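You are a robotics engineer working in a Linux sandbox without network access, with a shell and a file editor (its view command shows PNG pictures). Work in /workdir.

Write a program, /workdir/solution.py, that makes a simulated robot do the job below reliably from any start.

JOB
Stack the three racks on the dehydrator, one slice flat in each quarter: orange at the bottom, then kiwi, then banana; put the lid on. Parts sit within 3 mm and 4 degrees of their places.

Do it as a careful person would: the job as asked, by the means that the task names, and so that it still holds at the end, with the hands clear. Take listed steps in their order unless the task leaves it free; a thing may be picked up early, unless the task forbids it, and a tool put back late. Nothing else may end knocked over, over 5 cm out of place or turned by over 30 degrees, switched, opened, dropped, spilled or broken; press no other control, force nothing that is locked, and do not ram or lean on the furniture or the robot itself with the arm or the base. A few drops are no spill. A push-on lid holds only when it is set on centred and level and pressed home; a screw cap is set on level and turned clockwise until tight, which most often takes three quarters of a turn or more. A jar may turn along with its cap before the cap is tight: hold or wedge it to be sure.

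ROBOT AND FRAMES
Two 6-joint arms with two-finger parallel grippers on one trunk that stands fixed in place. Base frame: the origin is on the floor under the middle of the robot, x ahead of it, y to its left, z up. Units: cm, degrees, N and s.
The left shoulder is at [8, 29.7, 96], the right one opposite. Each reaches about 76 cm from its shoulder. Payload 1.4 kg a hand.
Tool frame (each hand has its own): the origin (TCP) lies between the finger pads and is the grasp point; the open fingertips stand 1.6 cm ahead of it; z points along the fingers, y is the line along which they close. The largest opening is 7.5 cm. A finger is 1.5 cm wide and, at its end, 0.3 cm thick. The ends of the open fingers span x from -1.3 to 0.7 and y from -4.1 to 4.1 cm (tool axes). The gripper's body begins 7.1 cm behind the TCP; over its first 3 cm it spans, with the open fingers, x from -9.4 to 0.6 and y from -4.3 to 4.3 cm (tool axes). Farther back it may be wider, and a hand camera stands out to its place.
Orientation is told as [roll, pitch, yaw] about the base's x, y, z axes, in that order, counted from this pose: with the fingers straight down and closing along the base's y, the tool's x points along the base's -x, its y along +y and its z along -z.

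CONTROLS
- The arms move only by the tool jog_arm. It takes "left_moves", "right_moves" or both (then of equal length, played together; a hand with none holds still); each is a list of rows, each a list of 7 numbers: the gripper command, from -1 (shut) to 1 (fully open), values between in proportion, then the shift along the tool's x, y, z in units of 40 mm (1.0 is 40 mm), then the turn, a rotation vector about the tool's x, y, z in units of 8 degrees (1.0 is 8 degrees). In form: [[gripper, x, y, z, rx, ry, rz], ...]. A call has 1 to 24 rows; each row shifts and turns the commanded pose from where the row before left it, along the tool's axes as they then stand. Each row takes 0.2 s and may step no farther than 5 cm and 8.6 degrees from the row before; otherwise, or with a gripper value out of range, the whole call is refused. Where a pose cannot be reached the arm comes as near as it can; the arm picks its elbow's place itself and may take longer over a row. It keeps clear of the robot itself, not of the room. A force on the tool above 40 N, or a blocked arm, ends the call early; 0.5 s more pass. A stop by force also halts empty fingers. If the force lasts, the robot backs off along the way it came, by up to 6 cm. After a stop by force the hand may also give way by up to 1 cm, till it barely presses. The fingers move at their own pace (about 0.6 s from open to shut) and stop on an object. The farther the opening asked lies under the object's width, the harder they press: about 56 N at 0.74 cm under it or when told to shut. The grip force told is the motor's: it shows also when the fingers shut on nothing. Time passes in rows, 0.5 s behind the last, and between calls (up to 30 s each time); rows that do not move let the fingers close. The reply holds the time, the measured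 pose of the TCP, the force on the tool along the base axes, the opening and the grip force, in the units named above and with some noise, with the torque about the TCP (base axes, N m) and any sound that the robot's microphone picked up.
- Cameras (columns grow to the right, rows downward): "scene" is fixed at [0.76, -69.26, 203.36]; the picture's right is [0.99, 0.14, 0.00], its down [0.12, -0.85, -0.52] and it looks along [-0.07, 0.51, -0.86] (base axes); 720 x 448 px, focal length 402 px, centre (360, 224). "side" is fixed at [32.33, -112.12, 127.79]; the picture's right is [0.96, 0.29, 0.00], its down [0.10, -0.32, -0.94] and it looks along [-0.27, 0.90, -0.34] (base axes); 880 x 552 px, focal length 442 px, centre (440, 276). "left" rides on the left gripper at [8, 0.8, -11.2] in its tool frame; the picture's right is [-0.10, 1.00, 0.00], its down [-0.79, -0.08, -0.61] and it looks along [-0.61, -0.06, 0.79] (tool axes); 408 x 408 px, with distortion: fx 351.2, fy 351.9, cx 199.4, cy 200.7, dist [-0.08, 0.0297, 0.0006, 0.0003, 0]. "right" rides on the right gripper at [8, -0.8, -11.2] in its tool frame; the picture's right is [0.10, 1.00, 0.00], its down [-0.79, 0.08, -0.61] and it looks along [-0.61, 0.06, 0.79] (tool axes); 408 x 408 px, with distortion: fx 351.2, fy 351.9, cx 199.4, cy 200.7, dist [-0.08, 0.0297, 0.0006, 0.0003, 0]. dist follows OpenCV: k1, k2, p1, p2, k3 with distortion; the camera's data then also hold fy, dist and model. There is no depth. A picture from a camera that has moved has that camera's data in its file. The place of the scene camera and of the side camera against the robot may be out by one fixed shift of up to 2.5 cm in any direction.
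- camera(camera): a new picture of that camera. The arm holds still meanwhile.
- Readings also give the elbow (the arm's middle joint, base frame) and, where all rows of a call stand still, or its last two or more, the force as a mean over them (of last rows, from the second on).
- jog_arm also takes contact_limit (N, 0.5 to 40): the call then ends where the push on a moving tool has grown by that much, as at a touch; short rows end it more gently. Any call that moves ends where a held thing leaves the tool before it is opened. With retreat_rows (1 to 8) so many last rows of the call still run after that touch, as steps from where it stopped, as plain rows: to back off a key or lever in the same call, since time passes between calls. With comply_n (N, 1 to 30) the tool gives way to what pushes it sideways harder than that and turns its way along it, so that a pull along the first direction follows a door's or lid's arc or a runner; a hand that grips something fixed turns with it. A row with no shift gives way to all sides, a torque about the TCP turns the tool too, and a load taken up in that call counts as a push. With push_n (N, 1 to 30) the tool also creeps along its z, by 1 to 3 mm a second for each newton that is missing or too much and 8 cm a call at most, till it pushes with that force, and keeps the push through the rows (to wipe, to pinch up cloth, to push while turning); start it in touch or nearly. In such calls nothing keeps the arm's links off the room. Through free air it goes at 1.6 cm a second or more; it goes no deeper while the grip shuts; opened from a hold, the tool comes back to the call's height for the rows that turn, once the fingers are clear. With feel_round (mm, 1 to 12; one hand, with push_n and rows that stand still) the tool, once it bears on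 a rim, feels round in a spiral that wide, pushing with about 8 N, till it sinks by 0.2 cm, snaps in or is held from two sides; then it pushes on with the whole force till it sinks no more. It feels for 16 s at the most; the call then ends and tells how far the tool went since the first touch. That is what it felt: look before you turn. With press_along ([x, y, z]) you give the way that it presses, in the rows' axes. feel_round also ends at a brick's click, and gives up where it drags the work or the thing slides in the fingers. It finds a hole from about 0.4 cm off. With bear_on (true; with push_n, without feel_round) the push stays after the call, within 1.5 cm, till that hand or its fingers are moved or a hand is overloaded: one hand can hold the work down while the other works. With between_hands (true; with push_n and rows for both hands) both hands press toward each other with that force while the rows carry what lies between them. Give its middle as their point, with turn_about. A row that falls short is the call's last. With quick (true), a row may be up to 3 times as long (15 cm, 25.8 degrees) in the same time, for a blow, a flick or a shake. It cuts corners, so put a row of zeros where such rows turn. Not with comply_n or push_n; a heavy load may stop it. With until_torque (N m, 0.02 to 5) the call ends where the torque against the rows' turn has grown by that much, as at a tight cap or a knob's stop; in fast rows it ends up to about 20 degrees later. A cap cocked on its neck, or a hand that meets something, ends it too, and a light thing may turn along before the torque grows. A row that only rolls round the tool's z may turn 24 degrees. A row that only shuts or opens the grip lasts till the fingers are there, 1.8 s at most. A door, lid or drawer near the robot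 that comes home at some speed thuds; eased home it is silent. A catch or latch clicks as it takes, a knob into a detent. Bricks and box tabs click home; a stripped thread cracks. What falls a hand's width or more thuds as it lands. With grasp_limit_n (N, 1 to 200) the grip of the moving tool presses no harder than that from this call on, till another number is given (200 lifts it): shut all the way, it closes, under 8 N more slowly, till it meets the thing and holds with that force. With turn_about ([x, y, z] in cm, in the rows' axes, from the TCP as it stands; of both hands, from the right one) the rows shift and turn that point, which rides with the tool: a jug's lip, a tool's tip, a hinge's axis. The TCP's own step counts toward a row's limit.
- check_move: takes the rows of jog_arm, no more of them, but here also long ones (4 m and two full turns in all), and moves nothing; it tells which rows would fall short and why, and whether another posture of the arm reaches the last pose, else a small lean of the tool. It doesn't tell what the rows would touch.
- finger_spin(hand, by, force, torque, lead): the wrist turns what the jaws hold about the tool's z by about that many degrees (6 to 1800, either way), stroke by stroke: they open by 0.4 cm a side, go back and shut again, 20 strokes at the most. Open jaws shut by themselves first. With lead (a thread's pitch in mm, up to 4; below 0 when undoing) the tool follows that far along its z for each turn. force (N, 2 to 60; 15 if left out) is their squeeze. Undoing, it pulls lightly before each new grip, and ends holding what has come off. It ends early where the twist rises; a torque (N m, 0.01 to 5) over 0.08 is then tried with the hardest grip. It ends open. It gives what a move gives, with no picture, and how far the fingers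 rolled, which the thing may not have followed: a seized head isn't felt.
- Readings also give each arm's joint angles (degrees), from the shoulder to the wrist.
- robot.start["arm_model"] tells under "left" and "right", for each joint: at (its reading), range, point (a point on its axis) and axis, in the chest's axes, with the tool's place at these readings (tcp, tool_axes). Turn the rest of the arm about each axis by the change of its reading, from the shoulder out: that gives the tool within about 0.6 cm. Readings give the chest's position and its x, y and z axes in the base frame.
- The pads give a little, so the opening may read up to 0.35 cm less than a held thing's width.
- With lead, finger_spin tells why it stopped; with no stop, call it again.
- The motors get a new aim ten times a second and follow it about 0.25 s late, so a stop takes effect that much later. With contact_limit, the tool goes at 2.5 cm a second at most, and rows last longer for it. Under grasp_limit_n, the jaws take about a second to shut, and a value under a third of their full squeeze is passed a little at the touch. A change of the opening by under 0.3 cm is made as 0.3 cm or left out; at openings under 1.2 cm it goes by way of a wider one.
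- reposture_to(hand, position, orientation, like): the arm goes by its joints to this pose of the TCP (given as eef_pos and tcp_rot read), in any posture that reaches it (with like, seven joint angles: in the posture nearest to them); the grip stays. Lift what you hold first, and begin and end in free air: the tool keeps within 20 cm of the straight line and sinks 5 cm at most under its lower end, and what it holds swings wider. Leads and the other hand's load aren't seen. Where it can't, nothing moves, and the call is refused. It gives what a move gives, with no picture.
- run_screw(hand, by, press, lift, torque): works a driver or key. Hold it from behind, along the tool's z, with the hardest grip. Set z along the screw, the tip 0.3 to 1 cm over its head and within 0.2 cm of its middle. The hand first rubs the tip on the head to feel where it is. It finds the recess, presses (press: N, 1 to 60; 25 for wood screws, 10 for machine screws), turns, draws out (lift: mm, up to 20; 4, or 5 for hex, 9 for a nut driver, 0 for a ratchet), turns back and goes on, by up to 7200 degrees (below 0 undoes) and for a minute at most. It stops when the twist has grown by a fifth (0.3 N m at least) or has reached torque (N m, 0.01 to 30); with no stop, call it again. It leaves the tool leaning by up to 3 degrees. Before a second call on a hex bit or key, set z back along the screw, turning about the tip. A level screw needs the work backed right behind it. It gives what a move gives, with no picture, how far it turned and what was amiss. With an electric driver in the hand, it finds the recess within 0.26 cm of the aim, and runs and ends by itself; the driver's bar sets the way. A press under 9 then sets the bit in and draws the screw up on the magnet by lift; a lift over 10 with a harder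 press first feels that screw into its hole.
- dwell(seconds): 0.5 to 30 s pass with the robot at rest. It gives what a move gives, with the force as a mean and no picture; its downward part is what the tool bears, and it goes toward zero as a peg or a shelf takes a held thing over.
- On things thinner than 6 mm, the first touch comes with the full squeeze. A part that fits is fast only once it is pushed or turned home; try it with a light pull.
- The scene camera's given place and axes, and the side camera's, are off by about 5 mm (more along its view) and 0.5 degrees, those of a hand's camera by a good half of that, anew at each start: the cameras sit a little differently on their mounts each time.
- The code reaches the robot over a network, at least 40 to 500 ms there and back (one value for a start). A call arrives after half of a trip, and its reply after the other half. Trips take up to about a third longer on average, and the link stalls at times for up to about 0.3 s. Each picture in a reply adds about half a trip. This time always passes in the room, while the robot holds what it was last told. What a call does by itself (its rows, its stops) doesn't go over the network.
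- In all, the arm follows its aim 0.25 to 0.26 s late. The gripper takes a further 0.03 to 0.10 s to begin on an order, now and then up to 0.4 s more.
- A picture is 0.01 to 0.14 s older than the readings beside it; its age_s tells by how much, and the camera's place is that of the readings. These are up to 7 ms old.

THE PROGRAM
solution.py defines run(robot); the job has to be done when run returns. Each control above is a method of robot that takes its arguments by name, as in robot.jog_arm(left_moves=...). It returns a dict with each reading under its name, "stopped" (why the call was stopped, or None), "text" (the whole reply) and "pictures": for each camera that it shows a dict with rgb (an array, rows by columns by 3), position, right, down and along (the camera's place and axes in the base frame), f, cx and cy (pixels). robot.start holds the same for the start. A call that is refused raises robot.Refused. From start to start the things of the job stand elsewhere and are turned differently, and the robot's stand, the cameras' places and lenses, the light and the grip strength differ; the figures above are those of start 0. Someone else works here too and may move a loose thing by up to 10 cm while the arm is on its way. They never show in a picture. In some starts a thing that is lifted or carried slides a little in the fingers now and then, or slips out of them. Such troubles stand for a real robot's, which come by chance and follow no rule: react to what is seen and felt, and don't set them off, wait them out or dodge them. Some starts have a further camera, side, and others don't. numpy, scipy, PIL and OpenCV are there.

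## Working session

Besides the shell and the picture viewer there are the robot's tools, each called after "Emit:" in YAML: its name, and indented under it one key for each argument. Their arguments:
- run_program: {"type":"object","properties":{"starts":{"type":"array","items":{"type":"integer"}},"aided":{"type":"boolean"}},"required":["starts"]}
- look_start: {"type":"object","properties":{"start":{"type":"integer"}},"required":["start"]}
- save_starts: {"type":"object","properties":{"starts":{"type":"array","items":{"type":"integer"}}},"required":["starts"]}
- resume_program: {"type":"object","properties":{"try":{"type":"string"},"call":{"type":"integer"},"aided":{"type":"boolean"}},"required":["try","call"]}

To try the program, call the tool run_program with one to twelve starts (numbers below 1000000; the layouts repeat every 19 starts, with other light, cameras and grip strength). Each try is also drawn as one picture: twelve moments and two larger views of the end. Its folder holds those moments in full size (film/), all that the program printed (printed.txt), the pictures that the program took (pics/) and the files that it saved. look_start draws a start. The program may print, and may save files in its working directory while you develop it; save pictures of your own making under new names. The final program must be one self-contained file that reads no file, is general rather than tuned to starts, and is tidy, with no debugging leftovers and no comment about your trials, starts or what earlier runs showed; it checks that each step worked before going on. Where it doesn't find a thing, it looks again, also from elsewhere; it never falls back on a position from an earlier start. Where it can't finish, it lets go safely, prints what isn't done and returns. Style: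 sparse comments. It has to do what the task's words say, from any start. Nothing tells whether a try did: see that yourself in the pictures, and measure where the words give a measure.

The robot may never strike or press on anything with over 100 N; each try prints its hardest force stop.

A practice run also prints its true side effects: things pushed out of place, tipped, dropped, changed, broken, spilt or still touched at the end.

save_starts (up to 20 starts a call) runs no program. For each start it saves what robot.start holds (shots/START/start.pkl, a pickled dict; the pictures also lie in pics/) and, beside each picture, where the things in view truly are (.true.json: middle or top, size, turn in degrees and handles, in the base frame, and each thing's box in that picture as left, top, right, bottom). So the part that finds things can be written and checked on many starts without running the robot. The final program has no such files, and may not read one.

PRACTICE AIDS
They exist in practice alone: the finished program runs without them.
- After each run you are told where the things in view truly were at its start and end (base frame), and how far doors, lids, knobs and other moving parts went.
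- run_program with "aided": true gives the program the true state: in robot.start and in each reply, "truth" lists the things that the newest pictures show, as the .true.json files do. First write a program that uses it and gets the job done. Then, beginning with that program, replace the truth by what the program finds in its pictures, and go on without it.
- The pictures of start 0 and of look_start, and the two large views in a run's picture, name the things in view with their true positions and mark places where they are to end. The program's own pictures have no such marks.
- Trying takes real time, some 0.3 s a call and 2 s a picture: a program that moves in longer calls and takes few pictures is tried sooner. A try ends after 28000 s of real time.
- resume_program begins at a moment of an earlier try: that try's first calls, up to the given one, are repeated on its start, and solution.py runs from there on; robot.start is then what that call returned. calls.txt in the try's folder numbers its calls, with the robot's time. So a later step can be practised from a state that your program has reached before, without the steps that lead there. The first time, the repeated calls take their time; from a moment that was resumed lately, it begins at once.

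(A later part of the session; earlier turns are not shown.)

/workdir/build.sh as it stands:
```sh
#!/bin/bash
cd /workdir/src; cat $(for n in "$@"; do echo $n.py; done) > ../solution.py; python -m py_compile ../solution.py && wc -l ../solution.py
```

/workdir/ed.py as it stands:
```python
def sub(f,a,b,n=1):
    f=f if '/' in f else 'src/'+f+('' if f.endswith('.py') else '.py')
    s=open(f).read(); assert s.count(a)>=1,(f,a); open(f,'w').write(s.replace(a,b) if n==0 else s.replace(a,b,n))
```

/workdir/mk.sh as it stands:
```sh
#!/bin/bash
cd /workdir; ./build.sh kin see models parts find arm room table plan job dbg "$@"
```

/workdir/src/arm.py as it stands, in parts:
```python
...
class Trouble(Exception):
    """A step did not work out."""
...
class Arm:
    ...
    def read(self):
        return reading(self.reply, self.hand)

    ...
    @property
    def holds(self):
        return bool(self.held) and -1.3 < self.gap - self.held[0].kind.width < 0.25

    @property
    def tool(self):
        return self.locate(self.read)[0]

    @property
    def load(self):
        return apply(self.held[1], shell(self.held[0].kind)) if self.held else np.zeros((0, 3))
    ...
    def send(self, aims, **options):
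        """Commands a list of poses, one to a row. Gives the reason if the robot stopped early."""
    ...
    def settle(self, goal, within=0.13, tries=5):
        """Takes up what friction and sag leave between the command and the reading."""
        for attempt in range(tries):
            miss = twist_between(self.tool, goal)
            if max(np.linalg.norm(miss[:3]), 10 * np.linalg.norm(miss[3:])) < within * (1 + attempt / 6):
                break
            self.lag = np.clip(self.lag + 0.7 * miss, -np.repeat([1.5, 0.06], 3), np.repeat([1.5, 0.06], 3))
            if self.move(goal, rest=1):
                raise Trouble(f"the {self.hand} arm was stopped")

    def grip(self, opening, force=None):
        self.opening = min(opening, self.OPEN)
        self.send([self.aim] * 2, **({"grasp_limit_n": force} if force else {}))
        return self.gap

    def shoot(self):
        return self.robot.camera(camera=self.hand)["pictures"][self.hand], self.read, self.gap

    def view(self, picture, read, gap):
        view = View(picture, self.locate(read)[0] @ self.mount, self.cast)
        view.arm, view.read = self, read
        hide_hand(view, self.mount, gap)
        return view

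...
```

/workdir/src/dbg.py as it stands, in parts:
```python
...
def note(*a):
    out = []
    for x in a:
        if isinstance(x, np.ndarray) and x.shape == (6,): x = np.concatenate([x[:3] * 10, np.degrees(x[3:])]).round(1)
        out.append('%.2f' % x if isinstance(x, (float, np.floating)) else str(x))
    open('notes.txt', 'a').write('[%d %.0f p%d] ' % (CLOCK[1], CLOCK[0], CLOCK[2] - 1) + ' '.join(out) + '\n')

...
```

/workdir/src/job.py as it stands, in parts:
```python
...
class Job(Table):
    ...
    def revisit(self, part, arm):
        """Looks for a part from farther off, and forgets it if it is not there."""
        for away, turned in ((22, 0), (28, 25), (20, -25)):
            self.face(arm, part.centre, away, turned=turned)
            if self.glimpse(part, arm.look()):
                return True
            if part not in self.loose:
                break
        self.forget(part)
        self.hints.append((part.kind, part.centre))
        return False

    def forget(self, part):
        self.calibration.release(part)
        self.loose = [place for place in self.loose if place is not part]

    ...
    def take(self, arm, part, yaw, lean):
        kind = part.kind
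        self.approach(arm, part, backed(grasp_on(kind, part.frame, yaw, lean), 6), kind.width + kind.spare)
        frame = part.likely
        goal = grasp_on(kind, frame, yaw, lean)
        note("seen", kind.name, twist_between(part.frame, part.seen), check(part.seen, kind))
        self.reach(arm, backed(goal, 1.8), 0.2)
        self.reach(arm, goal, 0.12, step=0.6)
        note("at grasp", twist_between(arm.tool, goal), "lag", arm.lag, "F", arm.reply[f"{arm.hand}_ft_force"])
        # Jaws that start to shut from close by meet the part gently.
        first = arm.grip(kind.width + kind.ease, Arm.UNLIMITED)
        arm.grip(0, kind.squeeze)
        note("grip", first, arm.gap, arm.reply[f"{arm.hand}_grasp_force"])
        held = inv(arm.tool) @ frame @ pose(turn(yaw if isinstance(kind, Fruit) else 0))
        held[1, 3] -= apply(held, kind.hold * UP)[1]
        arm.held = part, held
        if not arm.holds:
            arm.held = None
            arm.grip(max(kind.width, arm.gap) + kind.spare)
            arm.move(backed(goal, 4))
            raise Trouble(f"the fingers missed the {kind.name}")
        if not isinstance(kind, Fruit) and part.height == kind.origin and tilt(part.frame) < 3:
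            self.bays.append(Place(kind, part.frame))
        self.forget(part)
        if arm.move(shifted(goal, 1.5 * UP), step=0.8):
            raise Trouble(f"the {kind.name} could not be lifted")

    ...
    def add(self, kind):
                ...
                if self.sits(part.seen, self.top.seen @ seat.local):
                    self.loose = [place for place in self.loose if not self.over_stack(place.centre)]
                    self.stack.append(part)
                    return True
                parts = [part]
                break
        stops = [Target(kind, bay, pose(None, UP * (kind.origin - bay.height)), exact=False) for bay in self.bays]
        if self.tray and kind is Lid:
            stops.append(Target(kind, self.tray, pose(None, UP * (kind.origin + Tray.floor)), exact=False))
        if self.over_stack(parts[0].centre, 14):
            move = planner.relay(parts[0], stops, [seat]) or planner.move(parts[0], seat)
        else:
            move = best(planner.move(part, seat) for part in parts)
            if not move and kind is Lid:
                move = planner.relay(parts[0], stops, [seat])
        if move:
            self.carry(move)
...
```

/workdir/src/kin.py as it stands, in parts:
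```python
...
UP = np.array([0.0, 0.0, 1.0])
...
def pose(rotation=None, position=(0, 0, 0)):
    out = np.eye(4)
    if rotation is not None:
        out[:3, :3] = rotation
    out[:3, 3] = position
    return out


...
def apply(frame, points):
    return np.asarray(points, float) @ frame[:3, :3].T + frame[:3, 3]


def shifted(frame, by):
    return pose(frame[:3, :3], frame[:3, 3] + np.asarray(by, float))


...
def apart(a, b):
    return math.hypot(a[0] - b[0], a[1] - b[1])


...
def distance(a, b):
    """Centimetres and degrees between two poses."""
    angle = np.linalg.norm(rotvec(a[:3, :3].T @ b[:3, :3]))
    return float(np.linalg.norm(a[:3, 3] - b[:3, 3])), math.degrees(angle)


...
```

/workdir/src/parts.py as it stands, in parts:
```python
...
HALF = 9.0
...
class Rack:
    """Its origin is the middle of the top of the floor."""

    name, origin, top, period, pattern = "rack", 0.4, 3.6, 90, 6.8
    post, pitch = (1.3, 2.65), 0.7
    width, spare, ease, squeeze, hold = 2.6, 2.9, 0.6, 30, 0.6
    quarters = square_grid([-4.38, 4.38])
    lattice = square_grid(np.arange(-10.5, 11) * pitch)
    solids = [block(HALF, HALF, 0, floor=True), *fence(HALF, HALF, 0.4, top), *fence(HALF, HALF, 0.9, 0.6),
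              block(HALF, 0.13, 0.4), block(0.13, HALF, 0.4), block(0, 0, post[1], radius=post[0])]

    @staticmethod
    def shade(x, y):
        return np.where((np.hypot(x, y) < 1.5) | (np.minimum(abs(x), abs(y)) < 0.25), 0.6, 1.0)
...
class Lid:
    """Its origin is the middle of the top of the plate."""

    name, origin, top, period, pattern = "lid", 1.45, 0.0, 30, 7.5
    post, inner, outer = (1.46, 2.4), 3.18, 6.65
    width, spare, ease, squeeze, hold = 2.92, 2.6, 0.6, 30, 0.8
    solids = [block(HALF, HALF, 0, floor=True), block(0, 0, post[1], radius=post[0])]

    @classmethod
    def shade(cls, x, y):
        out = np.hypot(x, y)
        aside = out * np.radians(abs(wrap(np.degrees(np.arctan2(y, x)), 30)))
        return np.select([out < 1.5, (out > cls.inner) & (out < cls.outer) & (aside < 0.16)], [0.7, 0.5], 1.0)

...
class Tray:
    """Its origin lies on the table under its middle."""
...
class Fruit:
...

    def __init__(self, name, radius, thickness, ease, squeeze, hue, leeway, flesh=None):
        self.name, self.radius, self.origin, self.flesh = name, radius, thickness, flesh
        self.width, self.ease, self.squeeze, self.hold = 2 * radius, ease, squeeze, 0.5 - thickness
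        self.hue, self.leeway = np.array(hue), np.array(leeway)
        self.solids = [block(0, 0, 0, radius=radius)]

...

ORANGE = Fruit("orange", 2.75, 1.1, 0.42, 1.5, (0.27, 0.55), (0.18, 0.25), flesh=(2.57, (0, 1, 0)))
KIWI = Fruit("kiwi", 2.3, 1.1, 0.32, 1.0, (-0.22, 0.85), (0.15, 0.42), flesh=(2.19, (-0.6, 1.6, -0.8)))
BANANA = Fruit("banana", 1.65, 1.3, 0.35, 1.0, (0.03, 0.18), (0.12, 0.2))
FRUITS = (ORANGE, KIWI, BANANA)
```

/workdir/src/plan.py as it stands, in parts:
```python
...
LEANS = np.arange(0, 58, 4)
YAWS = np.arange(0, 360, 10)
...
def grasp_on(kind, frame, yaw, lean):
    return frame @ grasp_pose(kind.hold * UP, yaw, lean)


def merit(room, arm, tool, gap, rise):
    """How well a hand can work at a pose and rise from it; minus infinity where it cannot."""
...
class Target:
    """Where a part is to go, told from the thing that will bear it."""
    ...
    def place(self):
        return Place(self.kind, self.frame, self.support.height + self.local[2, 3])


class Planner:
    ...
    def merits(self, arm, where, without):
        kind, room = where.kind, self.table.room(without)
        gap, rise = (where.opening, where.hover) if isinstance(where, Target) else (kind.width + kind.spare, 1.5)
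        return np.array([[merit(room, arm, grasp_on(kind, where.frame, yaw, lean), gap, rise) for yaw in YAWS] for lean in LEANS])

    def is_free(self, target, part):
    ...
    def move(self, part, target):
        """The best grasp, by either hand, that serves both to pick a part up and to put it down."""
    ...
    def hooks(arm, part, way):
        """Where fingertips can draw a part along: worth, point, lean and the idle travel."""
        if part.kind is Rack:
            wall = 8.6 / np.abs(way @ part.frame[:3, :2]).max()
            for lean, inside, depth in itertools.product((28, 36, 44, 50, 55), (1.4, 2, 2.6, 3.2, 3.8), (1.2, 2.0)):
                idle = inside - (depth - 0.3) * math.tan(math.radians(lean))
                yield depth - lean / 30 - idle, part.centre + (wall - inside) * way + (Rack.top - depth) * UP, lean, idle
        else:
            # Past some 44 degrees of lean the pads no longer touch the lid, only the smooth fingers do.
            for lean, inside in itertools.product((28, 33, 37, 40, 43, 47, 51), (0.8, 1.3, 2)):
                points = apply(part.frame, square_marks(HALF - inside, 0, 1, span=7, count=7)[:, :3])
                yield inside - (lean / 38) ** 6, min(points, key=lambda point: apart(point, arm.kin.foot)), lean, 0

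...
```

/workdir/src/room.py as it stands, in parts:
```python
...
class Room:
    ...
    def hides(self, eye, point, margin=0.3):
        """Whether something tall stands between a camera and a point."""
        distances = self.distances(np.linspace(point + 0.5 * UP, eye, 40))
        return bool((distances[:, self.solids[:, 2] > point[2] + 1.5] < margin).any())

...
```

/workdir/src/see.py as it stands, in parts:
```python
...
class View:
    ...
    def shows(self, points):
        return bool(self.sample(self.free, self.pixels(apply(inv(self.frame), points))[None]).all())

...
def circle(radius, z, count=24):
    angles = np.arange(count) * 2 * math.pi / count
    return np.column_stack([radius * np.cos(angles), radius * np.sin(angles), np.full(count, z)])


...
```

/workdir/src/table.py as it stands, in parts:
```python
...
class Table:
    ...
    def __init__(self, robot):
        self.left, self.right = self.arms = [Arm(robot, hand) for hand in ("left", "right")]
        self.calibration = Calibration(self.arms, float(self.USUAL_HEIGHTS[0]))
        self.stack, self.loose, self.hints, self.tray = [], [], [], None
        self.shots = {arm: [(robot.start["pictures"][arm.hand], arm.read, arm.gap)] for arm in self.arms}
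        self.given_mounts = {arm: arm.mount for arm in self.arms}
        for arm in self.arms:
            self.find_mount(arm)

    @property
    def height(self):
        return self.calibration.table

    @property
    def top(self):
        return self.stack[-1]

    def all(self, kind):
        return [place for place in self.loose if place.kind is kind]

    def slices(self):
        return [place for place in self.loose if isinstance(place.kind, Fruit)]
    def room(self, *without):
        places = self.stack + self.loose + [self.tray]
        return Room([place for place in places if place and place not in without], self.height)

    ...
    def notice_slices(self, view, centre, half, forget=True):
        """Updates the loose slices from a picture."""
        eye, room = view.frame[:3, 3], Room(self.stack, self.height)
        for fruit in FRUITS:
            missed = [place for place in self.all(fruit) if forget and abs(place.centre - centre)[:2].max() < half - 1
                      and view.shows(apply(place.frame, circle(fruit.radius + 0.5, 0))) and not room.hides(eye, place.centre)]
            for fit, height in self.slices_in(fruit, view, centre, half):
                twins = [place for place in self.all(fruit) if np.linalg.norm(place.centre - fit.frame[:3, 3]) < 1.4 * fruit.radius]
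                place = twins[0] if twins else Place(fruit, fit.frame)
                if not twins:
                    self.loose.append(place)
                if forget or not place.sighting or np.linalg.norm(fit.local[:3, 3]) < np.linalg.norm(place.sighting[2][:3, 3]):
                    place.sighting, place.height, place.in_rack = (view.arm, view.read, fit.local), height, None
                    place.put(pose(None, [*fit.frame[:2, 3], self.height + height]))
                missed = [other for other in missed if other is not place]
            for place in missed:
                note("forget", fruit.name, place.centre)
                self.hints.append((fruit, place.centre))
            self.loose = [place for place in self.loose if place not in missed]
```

```bash
cd /workdir && cat > p1.py <<'E'
from ed import sub
sub('arm','''    @property
    def holds(self):
        return bool(self.held) and -1.3 < self.gap - self.held[0].kind.width < 0.25

''','')
sub('arm','''    def shoot(self):''','''    def holds(self):
        """Whether the part that was taken still keeps the jaws apart."""
        for _ in range(3 if self.held else 0):
            if self.gap > self.opening + 0.22 or self.reply[f"{self.hand}_grasp_force"] > 0.5:
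                return self.gap < self.held[0].kind.width + 0.25
            self.send([self.aim])
        return False

    def shoot(self):''')
sub('arm','''                raise Trouble(f"the {self.hand} arm was stopped")

''','''                raise Trouble(f"the {self.hand} arm was stopped")
        if distance(self.tool, goal)[0] > within + 0.6:
            raise Trouble(f"the {self.hand} hand fell short")

''')
sub('job','arm.holds','arm.holds()',0)
sub('job','arm.grip(0, kind.squeeze)','arm.grip(kind.width - kind.bite, kind.squeeze)')
sub('parts','width, spare, ease, squeeze, hold = 2.6, 2.9, 0.6, 30, 0.6','width, spare, ease, bite, squeeze, hold = 2.6, 2.9, 0.6, 1.3, 30, 0.6')
sub('parts','width, spare, ease, squeeze, hold = 2.92, 2.6, 0.6, 30, 0.8','width, spare, ease, bite, squeeze, hold = 2.92, 2.6, 0.6, 1.5, 30, 0.8')
sub('parts','thickness, ease, squeeze, hue','thickness, ease, bite, squeeze, hue')
sub('parts','self.width, self.ease, self.squeeze, self.hold = 2 * radius, ease, squeeze, 0.5 - thickness','self.width, self.ease, self.bite, self.squeeze, self.hold = 2 * radius, ease, bite, squeeze, 0.5 - thickness')
sub('parts','1.1, 0.42, 1.5,','1.1, 0.42, 0.45, 1.5,')
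sub('parts','1.1, 0.32, 1.0,','1.1, 0.32, 0.6, 1.0,')
sub('parts','1.3, 0.35, 1.0,','1.3, 0.33, 0.47, 1.0,')
sub('table','''            missed = [place for place in self.all(fruit) if forget and abs(place.centre - centre)[:2].max() < half - 1
                      and view.shows(apply(place.frame, circle(fruit.radius + 0.5, 0))) and not room.hides(eye, place.centre)]''','''            missed = [place for place in self.all(fruit) if forget and abs(place.centre - centre)[:2].max() < half - 1
                      and np.linalg.norm(place.centre - eye) < 40 and not room.hides(eye, place.centre, 0.6 * fruit.radius)
                      and view.shows(apply(place.frame, circle(fruit.radius + 0.5, 0)))]''')
sub('table','self.stack, self.loose, self.hints, self.tray = [], [], [], None','self.stack, self.loose, self.hints, self.mishaps, self.tray = [], [], [], [], None')
sub('plan','''        return np.array([[merit(room, arm, grasp_on(kind, where.frame, yaw, lean), gap, rise) for yaw in YAWS] for lean in LEANS])
''','''        tools = [grasp_on(kind, where.frame, yaw, lean) for lean in LEANS for yaw in YAWS]
        return np.reshape([merit(room, arm, tool, gap, rise) - self.qualms(tool) for tool in tools], (len(LEANS), -1))

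    def qualms(self, tool):
        """What speaks against a grasp like one that has failed."""
        return sum(2 * max(1 - np.dot(distance(tool, failed), (1 / 4, 1 / 50)), 0) for failed in self.table.mishaps)
''')
sub('job','''        note("seen", kind.name''','''        self.mishaps.append(goal)
        note("seen", kind.name''')
sub('job','''        self.forget(part)
        if arm.move(shifted(goal, 1.5 * UP), step=0.8):
            raise Trouble(f"the {kind.name} could not be lifted")
''','''        self.forget(part)
        if arm.move(shifted(goal, 1.5 * UP), step=0.8):
            raise Trouble(f"the {kind.name} could not be lifted")
        self.mishaps.pop()
''')
sub('plan','apart(point, arm.kin.foot)), lean, 0','apart(point, arm.kin.foot)), lean, 0.8')
sub('job','''            stops.append(Target(kind, self.tray, pose(None, UP * (kind.origin + Tray.floor)), exact=False))''','''            play = np.maximum(self.tray.kind.half - HALF - 2, 0)
            stops += [Target(kind, self.tray, pose(None, [*share * play, kind.origin + Tray.floor]), exact=False) for share in (-1, 0, 1)]''')
E
python p1.py && ./mk.sh && cat > rep.py <<'E'
import sys,re,glob
run=int(sys.argv[1])
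for d in sorted(glob.glob('runs/%03d_start*'%run),key=lambda d:int(d.split('start')[1])):
    if len(sys.argv)>2 and d.split('start')[1] not in sys.argv[2:]: continue
    L=open(d+'/notes.txt').read().split('\n'); out=[]
    for l in L:
        w=l.split()
        if len(w)<4: continue
        if w[3]=='MOVE': out.append(w[4][0]+w[5][0].upper()+w[8]+('' if w[-1]=='True' else 's'))
        elif w[3]=='PULL': out.append('PULL'+w[4][0])
        elif w[3]=='TROUBLE': out.append('{%s %s %s}'%(w[0][1:],w[2][:-1],' '.join(w[4:])))
        elif w[3] in('DONE','GAVE','Traceback'): out.append('<%s>'%l)
        elif w[3] in('forget','unseen','moved','askew'): out.append('(%s %s %s)'%(w[3],w[4],w[2][:-1]))
    print(d[5:],*out)
E
```

```text
2007 ../solution.py
```

Emit:
run_program:
  starts: [0,4,6,12,13,15,16]
  aided: true

```text
start 0: the program ran to its end; ended at 431 s after 193 calls; force stops 0; side effects: none; picture: runs/023_start0/film.png
truly, at the start (base frame, cm): dehydrator base middle [49.5, 28.6, 78.2], turned 95.0 degrees; drying rack middle [44.2, 48.3, 76.0], turned -81.0 degrees; orange slice middle [55.4, 11.0, 75.0], turned 97.0 degrees; orange slice middle [56.3, 3.7, 75.0], turned 147.0 degrees; orange slice middle [57.2, -3.7, 75.0], turned -163.0 degrees; orange slice middle [69.5, -11.7, 74.5], turned -106.0 degrees; drying rack middle [65.8, 59.0, 76.0], turned -84.0 degrees; kiwi slice middle [48.4, 10.2, 75.0], turned 97.0 degrees; kiwi slice middle [49.3, 2.8, 75.0], turned 147.0 degrees; kiwi slice middle [50.2, -4.5, 75.0], turned -163.0 degrees; kiwi slice middle [51.2, -11.9, 75.0], turned -113.0 degrees; drying rack middle [40.6, 77.7, 76.0], turned -77.0 degrees; banana slice middle [40.7, 6.4, 75.1], turned 14.0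 degrees; banana slice middle [41.4, 0.5, 75.1], turned 44.0 degrees; banana slice middle [44.3, -5.3, 75.1], turned -163.0 degrees; banana slice middle [45.2, -12.6, 75.1], turned -113.0 degrees
truly, at the end (base frame, cm): dehydrator base middle [49.5, 28.6, 78.2], turned 95.0 degrees; drying rack middle [49.5, 28.6, 83.8], turned -175.0 degrees; orange slice middle [45.7, 23.9, 82.7], turned 27.0 degrees; orange slice middle [53.5, 33.3, 82.7], turned -134.0 degrees; orange slice middle [54.2, 24.6, 82.7], turned -174.0 degrees; orange slice middle [69.5, -11.7, 74.5], turned -106.0 degrees; drying rack middle [65.8, 59.0, 76.0], turned -84.0 degrees; kiwi slice middle [48.4, 10.2, 75.0], turned 97.0 degrees; kiwi slice middle [49.3, 2.8, 75.0], turned 147.0 degrees; kiwi slice middle [50.3, -4.5, 75.0], turned -163.0 degrees; kiwi slice middle [51.2, -11.9, 75.0], turned -113.0 degrees; drying rack middle [40.6, 77.7, 76.0], turned -77.0 degrees; banana slice middle [40.7, 6.4, 75.1], turned 14.0 degrees; banana slice middle [41.4, 0.5, 75.1], turned 44.0 degrees; banana slice middle [44.3, -5.3, 75.1], turned -163.0 degrees; banana slice middle [45.2, -12.6, 75.1], turned -113.0 degrees
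gave up too many tries failed

start 4: the program ran to its end; ended at 606 s after 327 calls; force stops 0; side effects: none; picture: runs/023_start4/film.png
truly, at the start (base frame, cm): dehydrator base middle [49.3, 18.4, 78.2], turned -115.0 degrees; drying rack middle [57.2, 41.3, 76.0], turned -120.0 degrees; orange slice middle [43.7, 2.5, 75.0], turned 58.0 degrees; orange slice middle [39.8, -3.8, 75.0], turned 108.0 degrees; orange slice middle [35.9, -10.1, 75.0], turned 158.0 degrees; orange slice middle [32.0, -16.4, 75.0], turned -152.0 degrees; drying rack middle [77.0, 28.9, 76.0], turned 140.0 degrees; kiwi slice middle [37.7, 6.2, 75.0], turned 58.0 degrees; kiwi slice middle [33.8, -0.1, 75.0], turned 108.0 degrees; kiwi slice middle [29.9, -6.4, 75.0], turned 158.0 degrees; kiwi slice middle [26.1, -12.7, 75.0], turned -152.0 degrees; drying rack middle [75.2, 57.7, 76.0], turned -53.0 degrees; banana slice middle [30.7, 9.6, 75.1], turned -147.0 degrees; banana slice middle [28.7, 3.1, 75.1], turned 108.0 degrees; banana slice middle [24.8, -3.2, 75.1], turned 158.0 degrees; banana slice middle [21.0, -9.5, 75.1], turned -152.0 degrees
truly, at the end (base frame, cm): dehydrator base middle [49.3, 18.4, 78.2], turned -115.0 degrees; drying rack middle [49.4, 18.3, 83.8], turned -115.0 degrees; orange slice middle [43.6, 16.4, 82.7], turned 159.0 degrees; orange slice middle [55.3, 20.4, 82.7], turned 168.0 degrees; orange slice middle [47.3, 24.2, 82.7], turned -146.0 degrees; orange slice middle [51.5, 12.5, 82.7], turned -151.0 degrees; drying rack middle [77.0, 28.9, 76.0], turned 140.0 degrees; kiwi slice middle [37.7, 6.2, 75.0], turned 58.0 degrees; kiwi slice middle [55.3, 20.3, 86.0], turned 178.0 degrees; kiwi slice middle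 [42.9, 15.6, 86.0], turned -124.0 degrees; kiwi slice middle [47.2, 21.0, 86.3], turned -81.0 degrees; drying rack middle [49.5, 18.3, 87.1], turned -115.0 degrees; banana slice middle [30.7, 9.6, 75.1], turned -147.0 degrees; banana slice middle [28.7, 3.1, 75.1], turned 108.0 degrees; banana slice middle [24.8, -3.2, 75.1], turned 158.0 degrees; banana slice middle [21.0, -9.5, 75.1], turned -152.0 degrees
gave up too many tries failed

start 6: the program ran to its end; ended at 962 s after 610 calls; force stops 0; side effects: none; picture: runs/023_start6/film.png
truly, at the start (base frame, cm): dehydrator base middle [53.6, 19.1, 78.2], turned -82.0 degrees; drying rack middle [47.8, 40.6, 76.0], turned -86.0 degrees; orange slice middle [57.2, 1.4, 75.0], turned 92.0 degrees; orange slice middle [57.5, -6.0, 75.0], turned 142.0 degrees; orange slice middle [57.7, -13.3, 75.0], turned -168.0 degrees; orange slice middle [58.0, -20.7, 75.0], turned -118.0 degrees; drying rack middle [72.1, 43.9, 76.0], turned 17.0 degrees; kiwi slice middle [50.2, 1.2, 75.0], turned 92.0 degrees; kiwi slice middle [50.5, -6.2, 75.0], turned 142.0 degrees; kiwi slice middle [50.7, -13.6, 75.0], turned -168.0 degrees; kiwi slice middle [51.0, -21.0, 75.0], turned -118.0 degrees; drying rack middle [46.9, 62.8, 76.0], turned -101.0 degrees; banana slice middle [44.2, 1.0, 75.1], turned 92.0 degrees; banana slice middle [44.5, -6.4, 75.1], turned 142.0 degrees; banana slice middle [44.7, -13.8, 75.1], turned -168.0 degrees; banana slice middle [45.0, -21.2, 75.1], turned -118.0 degrees
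truly, at the end (base frame, cm): dehydrator base middle [53.6, 19.1, 78.2], turned -82.0 degrees; drying rack middle [45.3, 39.4, 76.0], turned -86.0 degrees; orange slice middle [58.7, 15.0, 82.7], turned 81.0 degrees; orange slice middle [57.6, 24.2, 82.7], turned -148.0 degrees; orange slice middle [50.2, 13.4, 82.7], turned -144.0 degrees; orange slice middle [48.8, 22.9, 82.7], turned -66.0 degrees; drying rack middle [72.1, 43.9, 76.0], turned 17.0 degrees; kiwi slice middle [50.2, 1.2, 75.0], turned 92.0 degrees; kiwi slice middle [50.5, -6.2, 75.0], turned 142.0 degrees; kiwi slice middle [50.7, -13.6, 75.0], turned -168.0 degrees; kiwi slice middle [51.0, -21.0, 75.0], turned -118.0 degrees; drying rack middle [53.7, 19.0, 83.8], turned -172.0 degrees; banana slice middle [44.2, 1.0, 75.1], turned 92.0 degrees; banana slice middle [44.5, -6.4, 75.1], turned 142.0 degrees; banana slice middle [44.7, -13.8, 75.1], turned -168.0 degrees; banana slice middle [45.0, -21.2, 75.1], turned -118.0 degrees
gave up too many tries failed

start 12: the program ran to its end; ended at 369 s after 219 calls; force stops 0; side effects: none; picture: runs/023_start12/film.png
truly, at the start (base frame, cm): dehydrator base middle [56.8, 2.7, 78.2], turned -93.0 degrees; drying rack middle [55.1, 24.4, 76.0], turned -89.0 degrees; orange slice middle [57.9, -15.3, 75.0], turned 89.0 degrees; orange slice middle [57.8, -22.7, 75.0], turned 139.0 degrees; orange slice middle [57.6, -30.1, 75.0], turned -171.0 degrees; orange slice middle [57.5, -37.5, 75.0], turned -121.0 degrees; drying rack middle [77.0, 26.1, 76.0], turned -97.0 degrees; kiwi slice middle [50.9, -15.1, 75.0], turned 89.0 degrees; kiwi slice middle [50.8, -22.5, 75.0], turned 139.0 degrees; kiwi slice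 middle [50.6, -29.9, 75.0], turned -171.0 degrees; kiwi slice middle [50.5, -37.3, 75.0], turned -121.0 degrees; drying rack middle [56.1, 48.6, 76.0], turned 91.0 degrees; banana slice middle [42.7, -17.5, 75.1], turned -107.0 degrees; banana slice middle [42.6, -23.7, 75.1], turned 151.0 degrees; banana slice middle [44.6, -29.8, 75.1], turned -171.0 degrees; banana slice middle [44.5, -37.2, 75.1], turned -121.0 degrees
truly, at the end (base frame, cm): dehydrator base middle [56.8, 2.7, 78.2], turned -93.0 degrees; drying rack middle [56.9, 2.7, 83.8], turned -93.0 degrees; orange slice middle [57.9, -15.3, 75.0], turned 89.0 degrees; orange slice middle [52.7, 7.4, 82.7], turned 113.0 degrees; orange slice middle [52.0, -1.3, 82.7], turned -179.0 degrees; orange slice middle [61.5, 6.8, 82.7], turned -74.0 degrees; drying rack middle [77.0, 26.1, 76.0], turned -97.0 degrees; kiwi slice middle [50.9, -15.1, 75.0], turned 89.0 degrees; kiwi slice middle [50.8, -22.5, 75.0], turned 139.0 degrees; kiwi slice middle [50.6, -29.9, 75.0], turned -171.0 degrees; kiwi slice middle [50.5, -37.3, 75.0], turned -121.0 degrees; drying rack middle [56.1, 48.6, 76.0], turned 91.0 degrees; banana slice middle [42.7, -17.5, 75.1], turned -107.0 degrees; banana slice middle [42.6, -23.7, 75.1], turned 151.0 degrees; banana slice middle [44.6, -29.8, 75.1], turned -171.0 degrees; banana slice middle [44.5, -37.2, 75.1], turned -121.0 degrees
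gave up too many tries failed

start 13: the program ran to its end; ended at 650 s after 374 calls; force stops 0; side effects: none; picture: runs/023_start13/film.png
truly, at the start (base frame, cm): dehydrator base middle [40.8, 37.3, 78.2], turned -99.0 degrees; drying rack middle [41.0, 58.1, 76.0], turned -92.0 degrees; orange slice middle [46.7, 19.7, 75.0], turned 85.0 degrees; orange slice middle [46.1, 12.3, 75.0], turned 135.0 degrees; orange slice middle [45.4, 4.9, 75.0], turned -175.0 degrees; orange slice middle [46.2, -3.6, 75.0], turned -155.0 degrees; drying rack middle [63.2, 63.6, 76.0], turned -99.0 degrees; kiwi slice middle [39.7, 20.3, 75.0], turned 85.0 degrees; kiwi slice middle [39.1, 12.9, 75.0], turned 135.0 degrees; kiwi slice middle [38.5, 5.6, 75.0], turned -175.0 degrees; kiwi slice middle [37.8, -1.8, 75.0], turned -125.0 degrees; drying rack middle [43.6, 78.7, 76.0], turned -94.0 degrees; banana slice middle [33.8, 20.8, 75.1], turned 85.0 degrees; banana slice middle [33.1, 13.4, 75.1], turned 135.0 degrees; banana slice middle [32.5, 6.1, 75.1], turned -175.0 degrees; banana slice middle [31.9, -1.3, 75.1], turned -125.0 degrees
truly, at the end (base frame, cm): dehydrator base middle [40.8, 37.3, 78.2], turned -99.0 degrees; drying rack middle [40.8, 37.2, 83.8], turned -100.0 degrees; orange slice middle [35.7, 33.5, 82.7], turned 170.0 degrees; orange slice middle [45.8, 40.7, 82.7], turned -160.0 degrees; orange slice middle [44.4, 32.2, 82.7], turned 105.0 degrees; orange slice middle [37.3, 42.3, 82.7], turned -71.0 degrees; drying rack middle [41.1, 37.4, 90.4], turned -100.0 degrees; kiwi slice middle [37.4, 42.4, 86.0], turned 60.0 degrees; kiwi slice middle [44.5, 32.4, 86.0], turned 111.0 degrees; kiwi slice middle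 [45.9, 40.7, 86.0], turned -100.0 degrees; kiwi slice middle [35.9, 33.7, 86.0], turned -43.0 degrees; drying rack middle [41.0, 37.3, 87.1], turned -100.0 degrees; banana slice middle [46.0, 40.8, 89.4], turned 115.0 degrees; banana slice middle [44.7, 32.1, 89.4], turned 165.0 degrees; banana slice middle [35.9, 33.7, 89.4], turned -130.0 degrees; banana slice middle [37.4, 42.4, 89.4], turned -65.0 degrees

start 15: the program ran to its end; ended at 846 s after 415 calls; force stops 0; side effects: none; picture: runs/023_start15/film.png
truly, at the start (base frame, cm): dehydrator base middle [52.0, 30.3, 78.2], turned -96.0 degrees; drying rack middle [50.4, 51.8, 76.0], turned -96.0 degrees; orange slice middle [55.0, 12.2, 75.0], turned 89.0 degrees; orange slice middle [54.9, 4.8, 75.0], turned 139.0 degrees; orange slice middle [54.8, -2.6, 75.0], turned -171.0 degrees; orange slice middle [54.7, -10.0, 75.0], turned -121.0 degrees; drying rack middle [71.6, 53.1, 76.0], turned -99.0 degrees; kiwi slice middle [48.0, 12.3, 75.0], turned 89.0 degrees; kiwi slice middle [47.9, 4.9, 75.0], turned 139.0 degrees; kiwi slice middle [47.8, -2.5, 75.0], turned -171.0 degrees; kiwi slice middle [47.7, -9.9, 75.0], turned -121.0 degrees; drying rack middle [50.4, 72.3, 76.0], turned -90.0 degrees; banana slice middle [40.7, 11.2, 75.1], turned 47.0 degrees; banana slice middle [41.9, 5.0, 75.1], turned 139.0 degrees; banana slice middle [41.8, -2.4, 75.1], turned -171.0 degrees; banana slice middle [41.7, -9.8, 75.1], turned -121.0 degrees
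truly, at the end (base frame, cm): dehydrator base middle [52.0, 30.3, 78.2], turned -96.0 degrees; drying rack middle [52.1, 30.2, 83.8], turned -96.0 degrees; orange slice middle [48.0, 35.0, 82.7], turned 68.0 degrees; orange slice middle [47.2, 26.3, 82.7], turned 128.0 degrees; orange slice middle [55.9, 25.4, 82.7], turned 165.0 degrees; orange slice middle [56.8, 33.9, 82.7], turned -42.0 degrees; drying rack middle [52.2, 30.1, 90.4], turned -97.0 degrees; kiwi slice middle [55.9, 25.5, 86.0], turned 98.0 degrees; kiwi slice middle [48.3, 35.0, 86.0], turned 177.0 degrees; kiwi slice middle [56.9, 34.0, 86.0], turned -95.0 degrees; kiwi slice middle [47.2, 26.3, 86.0], turned -88.0 degrees; drying rack middle [52.1, 30.2, 87.1], turned -96.0 degrees; banana slice middle [47.2, 26.3, 89.4], turned 60.0 degrees; banana slice middle [48.3, 34.8, 89.4], turned 177.0 degrees; banana slice middle [56.8, 33.9, 89.4], turned -127.0 degrees; banana slice middle [55.9, 25.2, 89.4], turned -78.0 degrees

start 16: the program ran to its end; ended at 825 s after 462 calls; force stops 0; side effects: none; picture: runs/023_start16/film.png
truly, at the start (base frame, cm): dehydrator base middle [49.5, 29.9, 78.2], turned 88.0 degrees; drying rack middle [47.9, 50.4, 76.0], turned -90.0 degrees; orange slice middle [56.0, 14.1, 75.0], turned 92.0 degrees; orange slice middle [56.2, 6.8, 75.0], turned 142.0 degrees; orange slice middle [56.4, -0.6, 75.0], turned -168.0 degrees; orange slice middle [56.7, -8.0, 75.0], turned -118.0 degrees; drying rack middle [69.6, 56.5, 76.0], turned -86.0 degrees; kiwi slice middle [49.0, 13.9, 75.0], turned 92.0 degrees; kiwi slice middle [49.2, 6.5, 75.0], turned 142.0 degrees; kiwi slice middle [49.4, -0.9, 75.0], turned -168.0 degrees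; kiwi slice middle [49.7, -8.3, 75.0], turned -118.0 degrees; drying rack middle [48.3, 75.8, 76.0], turned -87.0 degrees; banana slice middle [40.9, 12.5, 75.1], turned -148.0 degrees; banana slice middle [43.2, 6.3, 75.1], turned 142.0 degrees; banana slice middle [43.4, -1.1, 75.1], turned -168.0 degrees; banana slice middle [43.4, -6.2, 75.1], turned 176.0 degrees
truly, at the end (base frame, cm): dehydrator base middle [49.5, 29.9, 78.2], turned 88.0 degrees; drying rack middle [49.6, 30.0, 83.8], turned -92.0 degrees; orange slice middle [54.1, 34.2, 82.7], turned 85.0 degrees; orange slice middle [45.3, 25.6, 82.7], turned 157.0 degrees; orange slice middle [45.3, 34.5, 82.7], turned -120.0 degrees; orange slice middle [53.8, 25.3, 82.7], turned -126.0 degrees; drying rack middle [49.6, 30.1, 90.4], turned -92.0 degrees; kiwi slice middle [45.6, 34.5, 86.0], turned 55.0 degrees; kiwi slice middle [54.0, 25.4, 86.0], turned 128.0 degrees; kiwi slice middle [45.1, 25.9, 86.0], turned -140.0 degrees; kiwi slice middle [54.1, 34.2, 86.0], turned -40.0 degrees; drying rack middle [49.7, 30.1, 87.1], turned -92.0 degrees; banana slice middle [53.8, 25.6, 89.4], turned -146.0 degrees; banana slice middle [44.9, 25.6, 89.4], turned 164.0 degrees; banana slice middle [45.2, 34.6, 89.4], turned -121.0 degrees; banana slice middle [54.0, 34.3, 89.4], turned -140.0 degrees
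```

```bash
cd /workdir; python rep.py 23 | cut -c1-1100
```

```text
023_start0 rL12 oL28 oL32 oL28 oR44s (forget orange p38) (unseen orange p38) {127 p39 the orange is gone from its place} oR44s (forget orange p40) (unseen orange p40) {131 p41 the orange is gone from its place} oR44s (forget orange p42) (unseen orange p42) {135 p43 the orange is gone from its place} oR44s (forget orange p44) (unseen orange p44) {139 p45 the orange is gone from its place} oR44s (forget orange p46) (unseen orange p46) {143 p47 the orange is gone from its place} oR44s (forget orange p48) (unseen orange p48) {147 p49 the orange is gone from its place} oR44s (forget orange p50) (unseen orange p50) {151 p51 the orange is gone from its place} oR44s (forget orange p52) (unseen orange p52) {155 p53 the orange is gone from its place} oR44s (forget orange p54) (unseen orange p54) {159 p55 the orange is gone from its place} oR44s (forget orange p56) (unseen orange p56) {163 p57 the orange is gone from its place} oR44s (forget orange p58) (unseen orange p58) {167 p59 the orange is gone from its place} oR44s (forget orange p60) (unseen orange p60) {171 p61 the orange is gone from 
023_start4 rL20 {67 p26 the left arm was stopped on its way} rL20 (moved rack p29) {77 p29 the rack lies elsewhere} rL20 oL28 oL24 oL28 oL0 PULLr rL28 kL24 kL4 kL28 {252 p62 the left arm was stopped on its way} kL28 (forget kiwi p64) (unseen kiwi p64) {262 p65 the kiwi is gone from its place} kL28 (forget kiwi p66) (unseen kiwi p66) {266 p67 the kiwi is gone from its place} kL28 (forget kiwi p68) (unseen kiwi p68) {270 p69 the kiwi is gone from its place} kL28 (forget kiwi p70) (unseen kiwi p70) {274 p71 the kiwi is gone from its place} kL28 (forget kiwi p72) (unseen kiwi p72) {278 p73 the kiwi is gone from its place} kL28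 (forget kiwi p74) (unseen kiwi p74) {282 p75 the kiwi is gone from its place} kL28 (forget kiwi p76) (unseen kiwi p76) {286 p77 the kiwi is gone from its place} kL28 (forget kiwi p78) (unseen kiwi p78) {290 p79 the kiwi is gone from its place} kL28 (forget kiwi p80) (unseen kiwi p80) {294 p81 the kiwi is gone from its place} kL28 (forget kiwi p82) (unseen kiwi p82) {298 p83 the kiwi is gone from its place} kL28 (forget kiwi p84) (unseen kiwi p84) {302 p85 the kiwi 
023_start6 rL20 oL36 oL32 oR32s oL32 (moved rack p39) oL32 oL36 oR28s oL32 oL32 oL4 oL32 oL24 (forget orange p63) (unseen orange p63) {292 p64 the orange is gone from its place} {292 p64 no orange slice can be brought to its quarter} {292 p64 no orange slice can be brought to its quarter} oL24 (forget orange p66) (unseen orange p66) {298 p67 the orange is gone from its place} oL24 (forget orange p69) (unseen orange p69) {304 p70 the orange is gone from its place} oL24 (forget orange p72) (unseen orange p72) {310 p73 the orange is gone from its place} oL0 (moved rack p78) oL0 rL20 (moved rack p84) {356 p84 the rack lies elsewhere} (moved rack p85) rL20 {373 p88 the rack did not go down} rL20 {401 p94 the rack did not go down} rL20 {430 p100 the rack did not go down} rL20 {458 p106 the rack did not go down} rL20 {488 p112 the rack did not go down} rL20 {516 p118 the rack did not go down} rL20 {543 p124 the rack did not go down} rL20 {570 p130 the rack did not go down} rL20 {598 p136 the rack did not go down} <[609 958 p138] GAVE UP too many tries failed>
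023_start12 rL28 oR28 oR36 oL40 (unseen orange p35) oL40 oL40 (unseen orange p42) oR36 {217 p48 no orange slice can be brought to its quarter} {217 p48 no orange slice can be brought to its quarter} {217 p48 no orange slice can be brought to its quarter} {217 p48 no orange slice can be brought to its quarter} {217 p48 no orange slice can be brought to its quarter} {217 p48 no orange slice can be brought to its quarter} {217 p48 no orange slice can be brought to its quarter} {217 p48 no orange slice can be brought to its quarter} {217 p48 no orange slice can be brought to its quarter} {217 p48 no orange slice can be brought to its quarter} {217 p48 no orange slice can be brought to its quarter} {217 p48 no orange slice can be brought to its quarter} {217 p48 no orange slice can be brought to its quarter} {217 p48 no orange slice can be brought to its quarter} <[217 343 p48] GAVE UP too many tries failed>
023_start13 rL12 oL28 oL28 {93 p32 the orange could not be lifted} oL28 oL0 oL20 rL32 kL4 kL24 kL24 kL28 rL40 bL12 bL12 bL12 bL12 lL40 <[373 647 p84] DONE>
023_start15 rL12 oL32 oL24 oL36 oL28 rL32 kL28 kL28 kL28 kL28 PULLr rL28 bL16 bL12 bL28 bL28 PULLl lR56s lL24 (moved lid p90) {393 p90 the lid lies elsewhere} lL24 <[414 841 p95] DONE>
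023_start16 rL12 oL24 oL32 oL36 oL36 rL36 kL24 kL24 kL28 kL24 {230 p56 the kiwi could not be lifted} kL36 PULLr rL28 bL12 bL12 bL24 bL24 bL24 PULLl lL56s lL20 (moved lid p95) {435 p95 the lid lies elsewhere} lL20 (moved lid p97) {439 p97 the lid lies elsewhere} lL20 <[461 821 p102] DONE>
```

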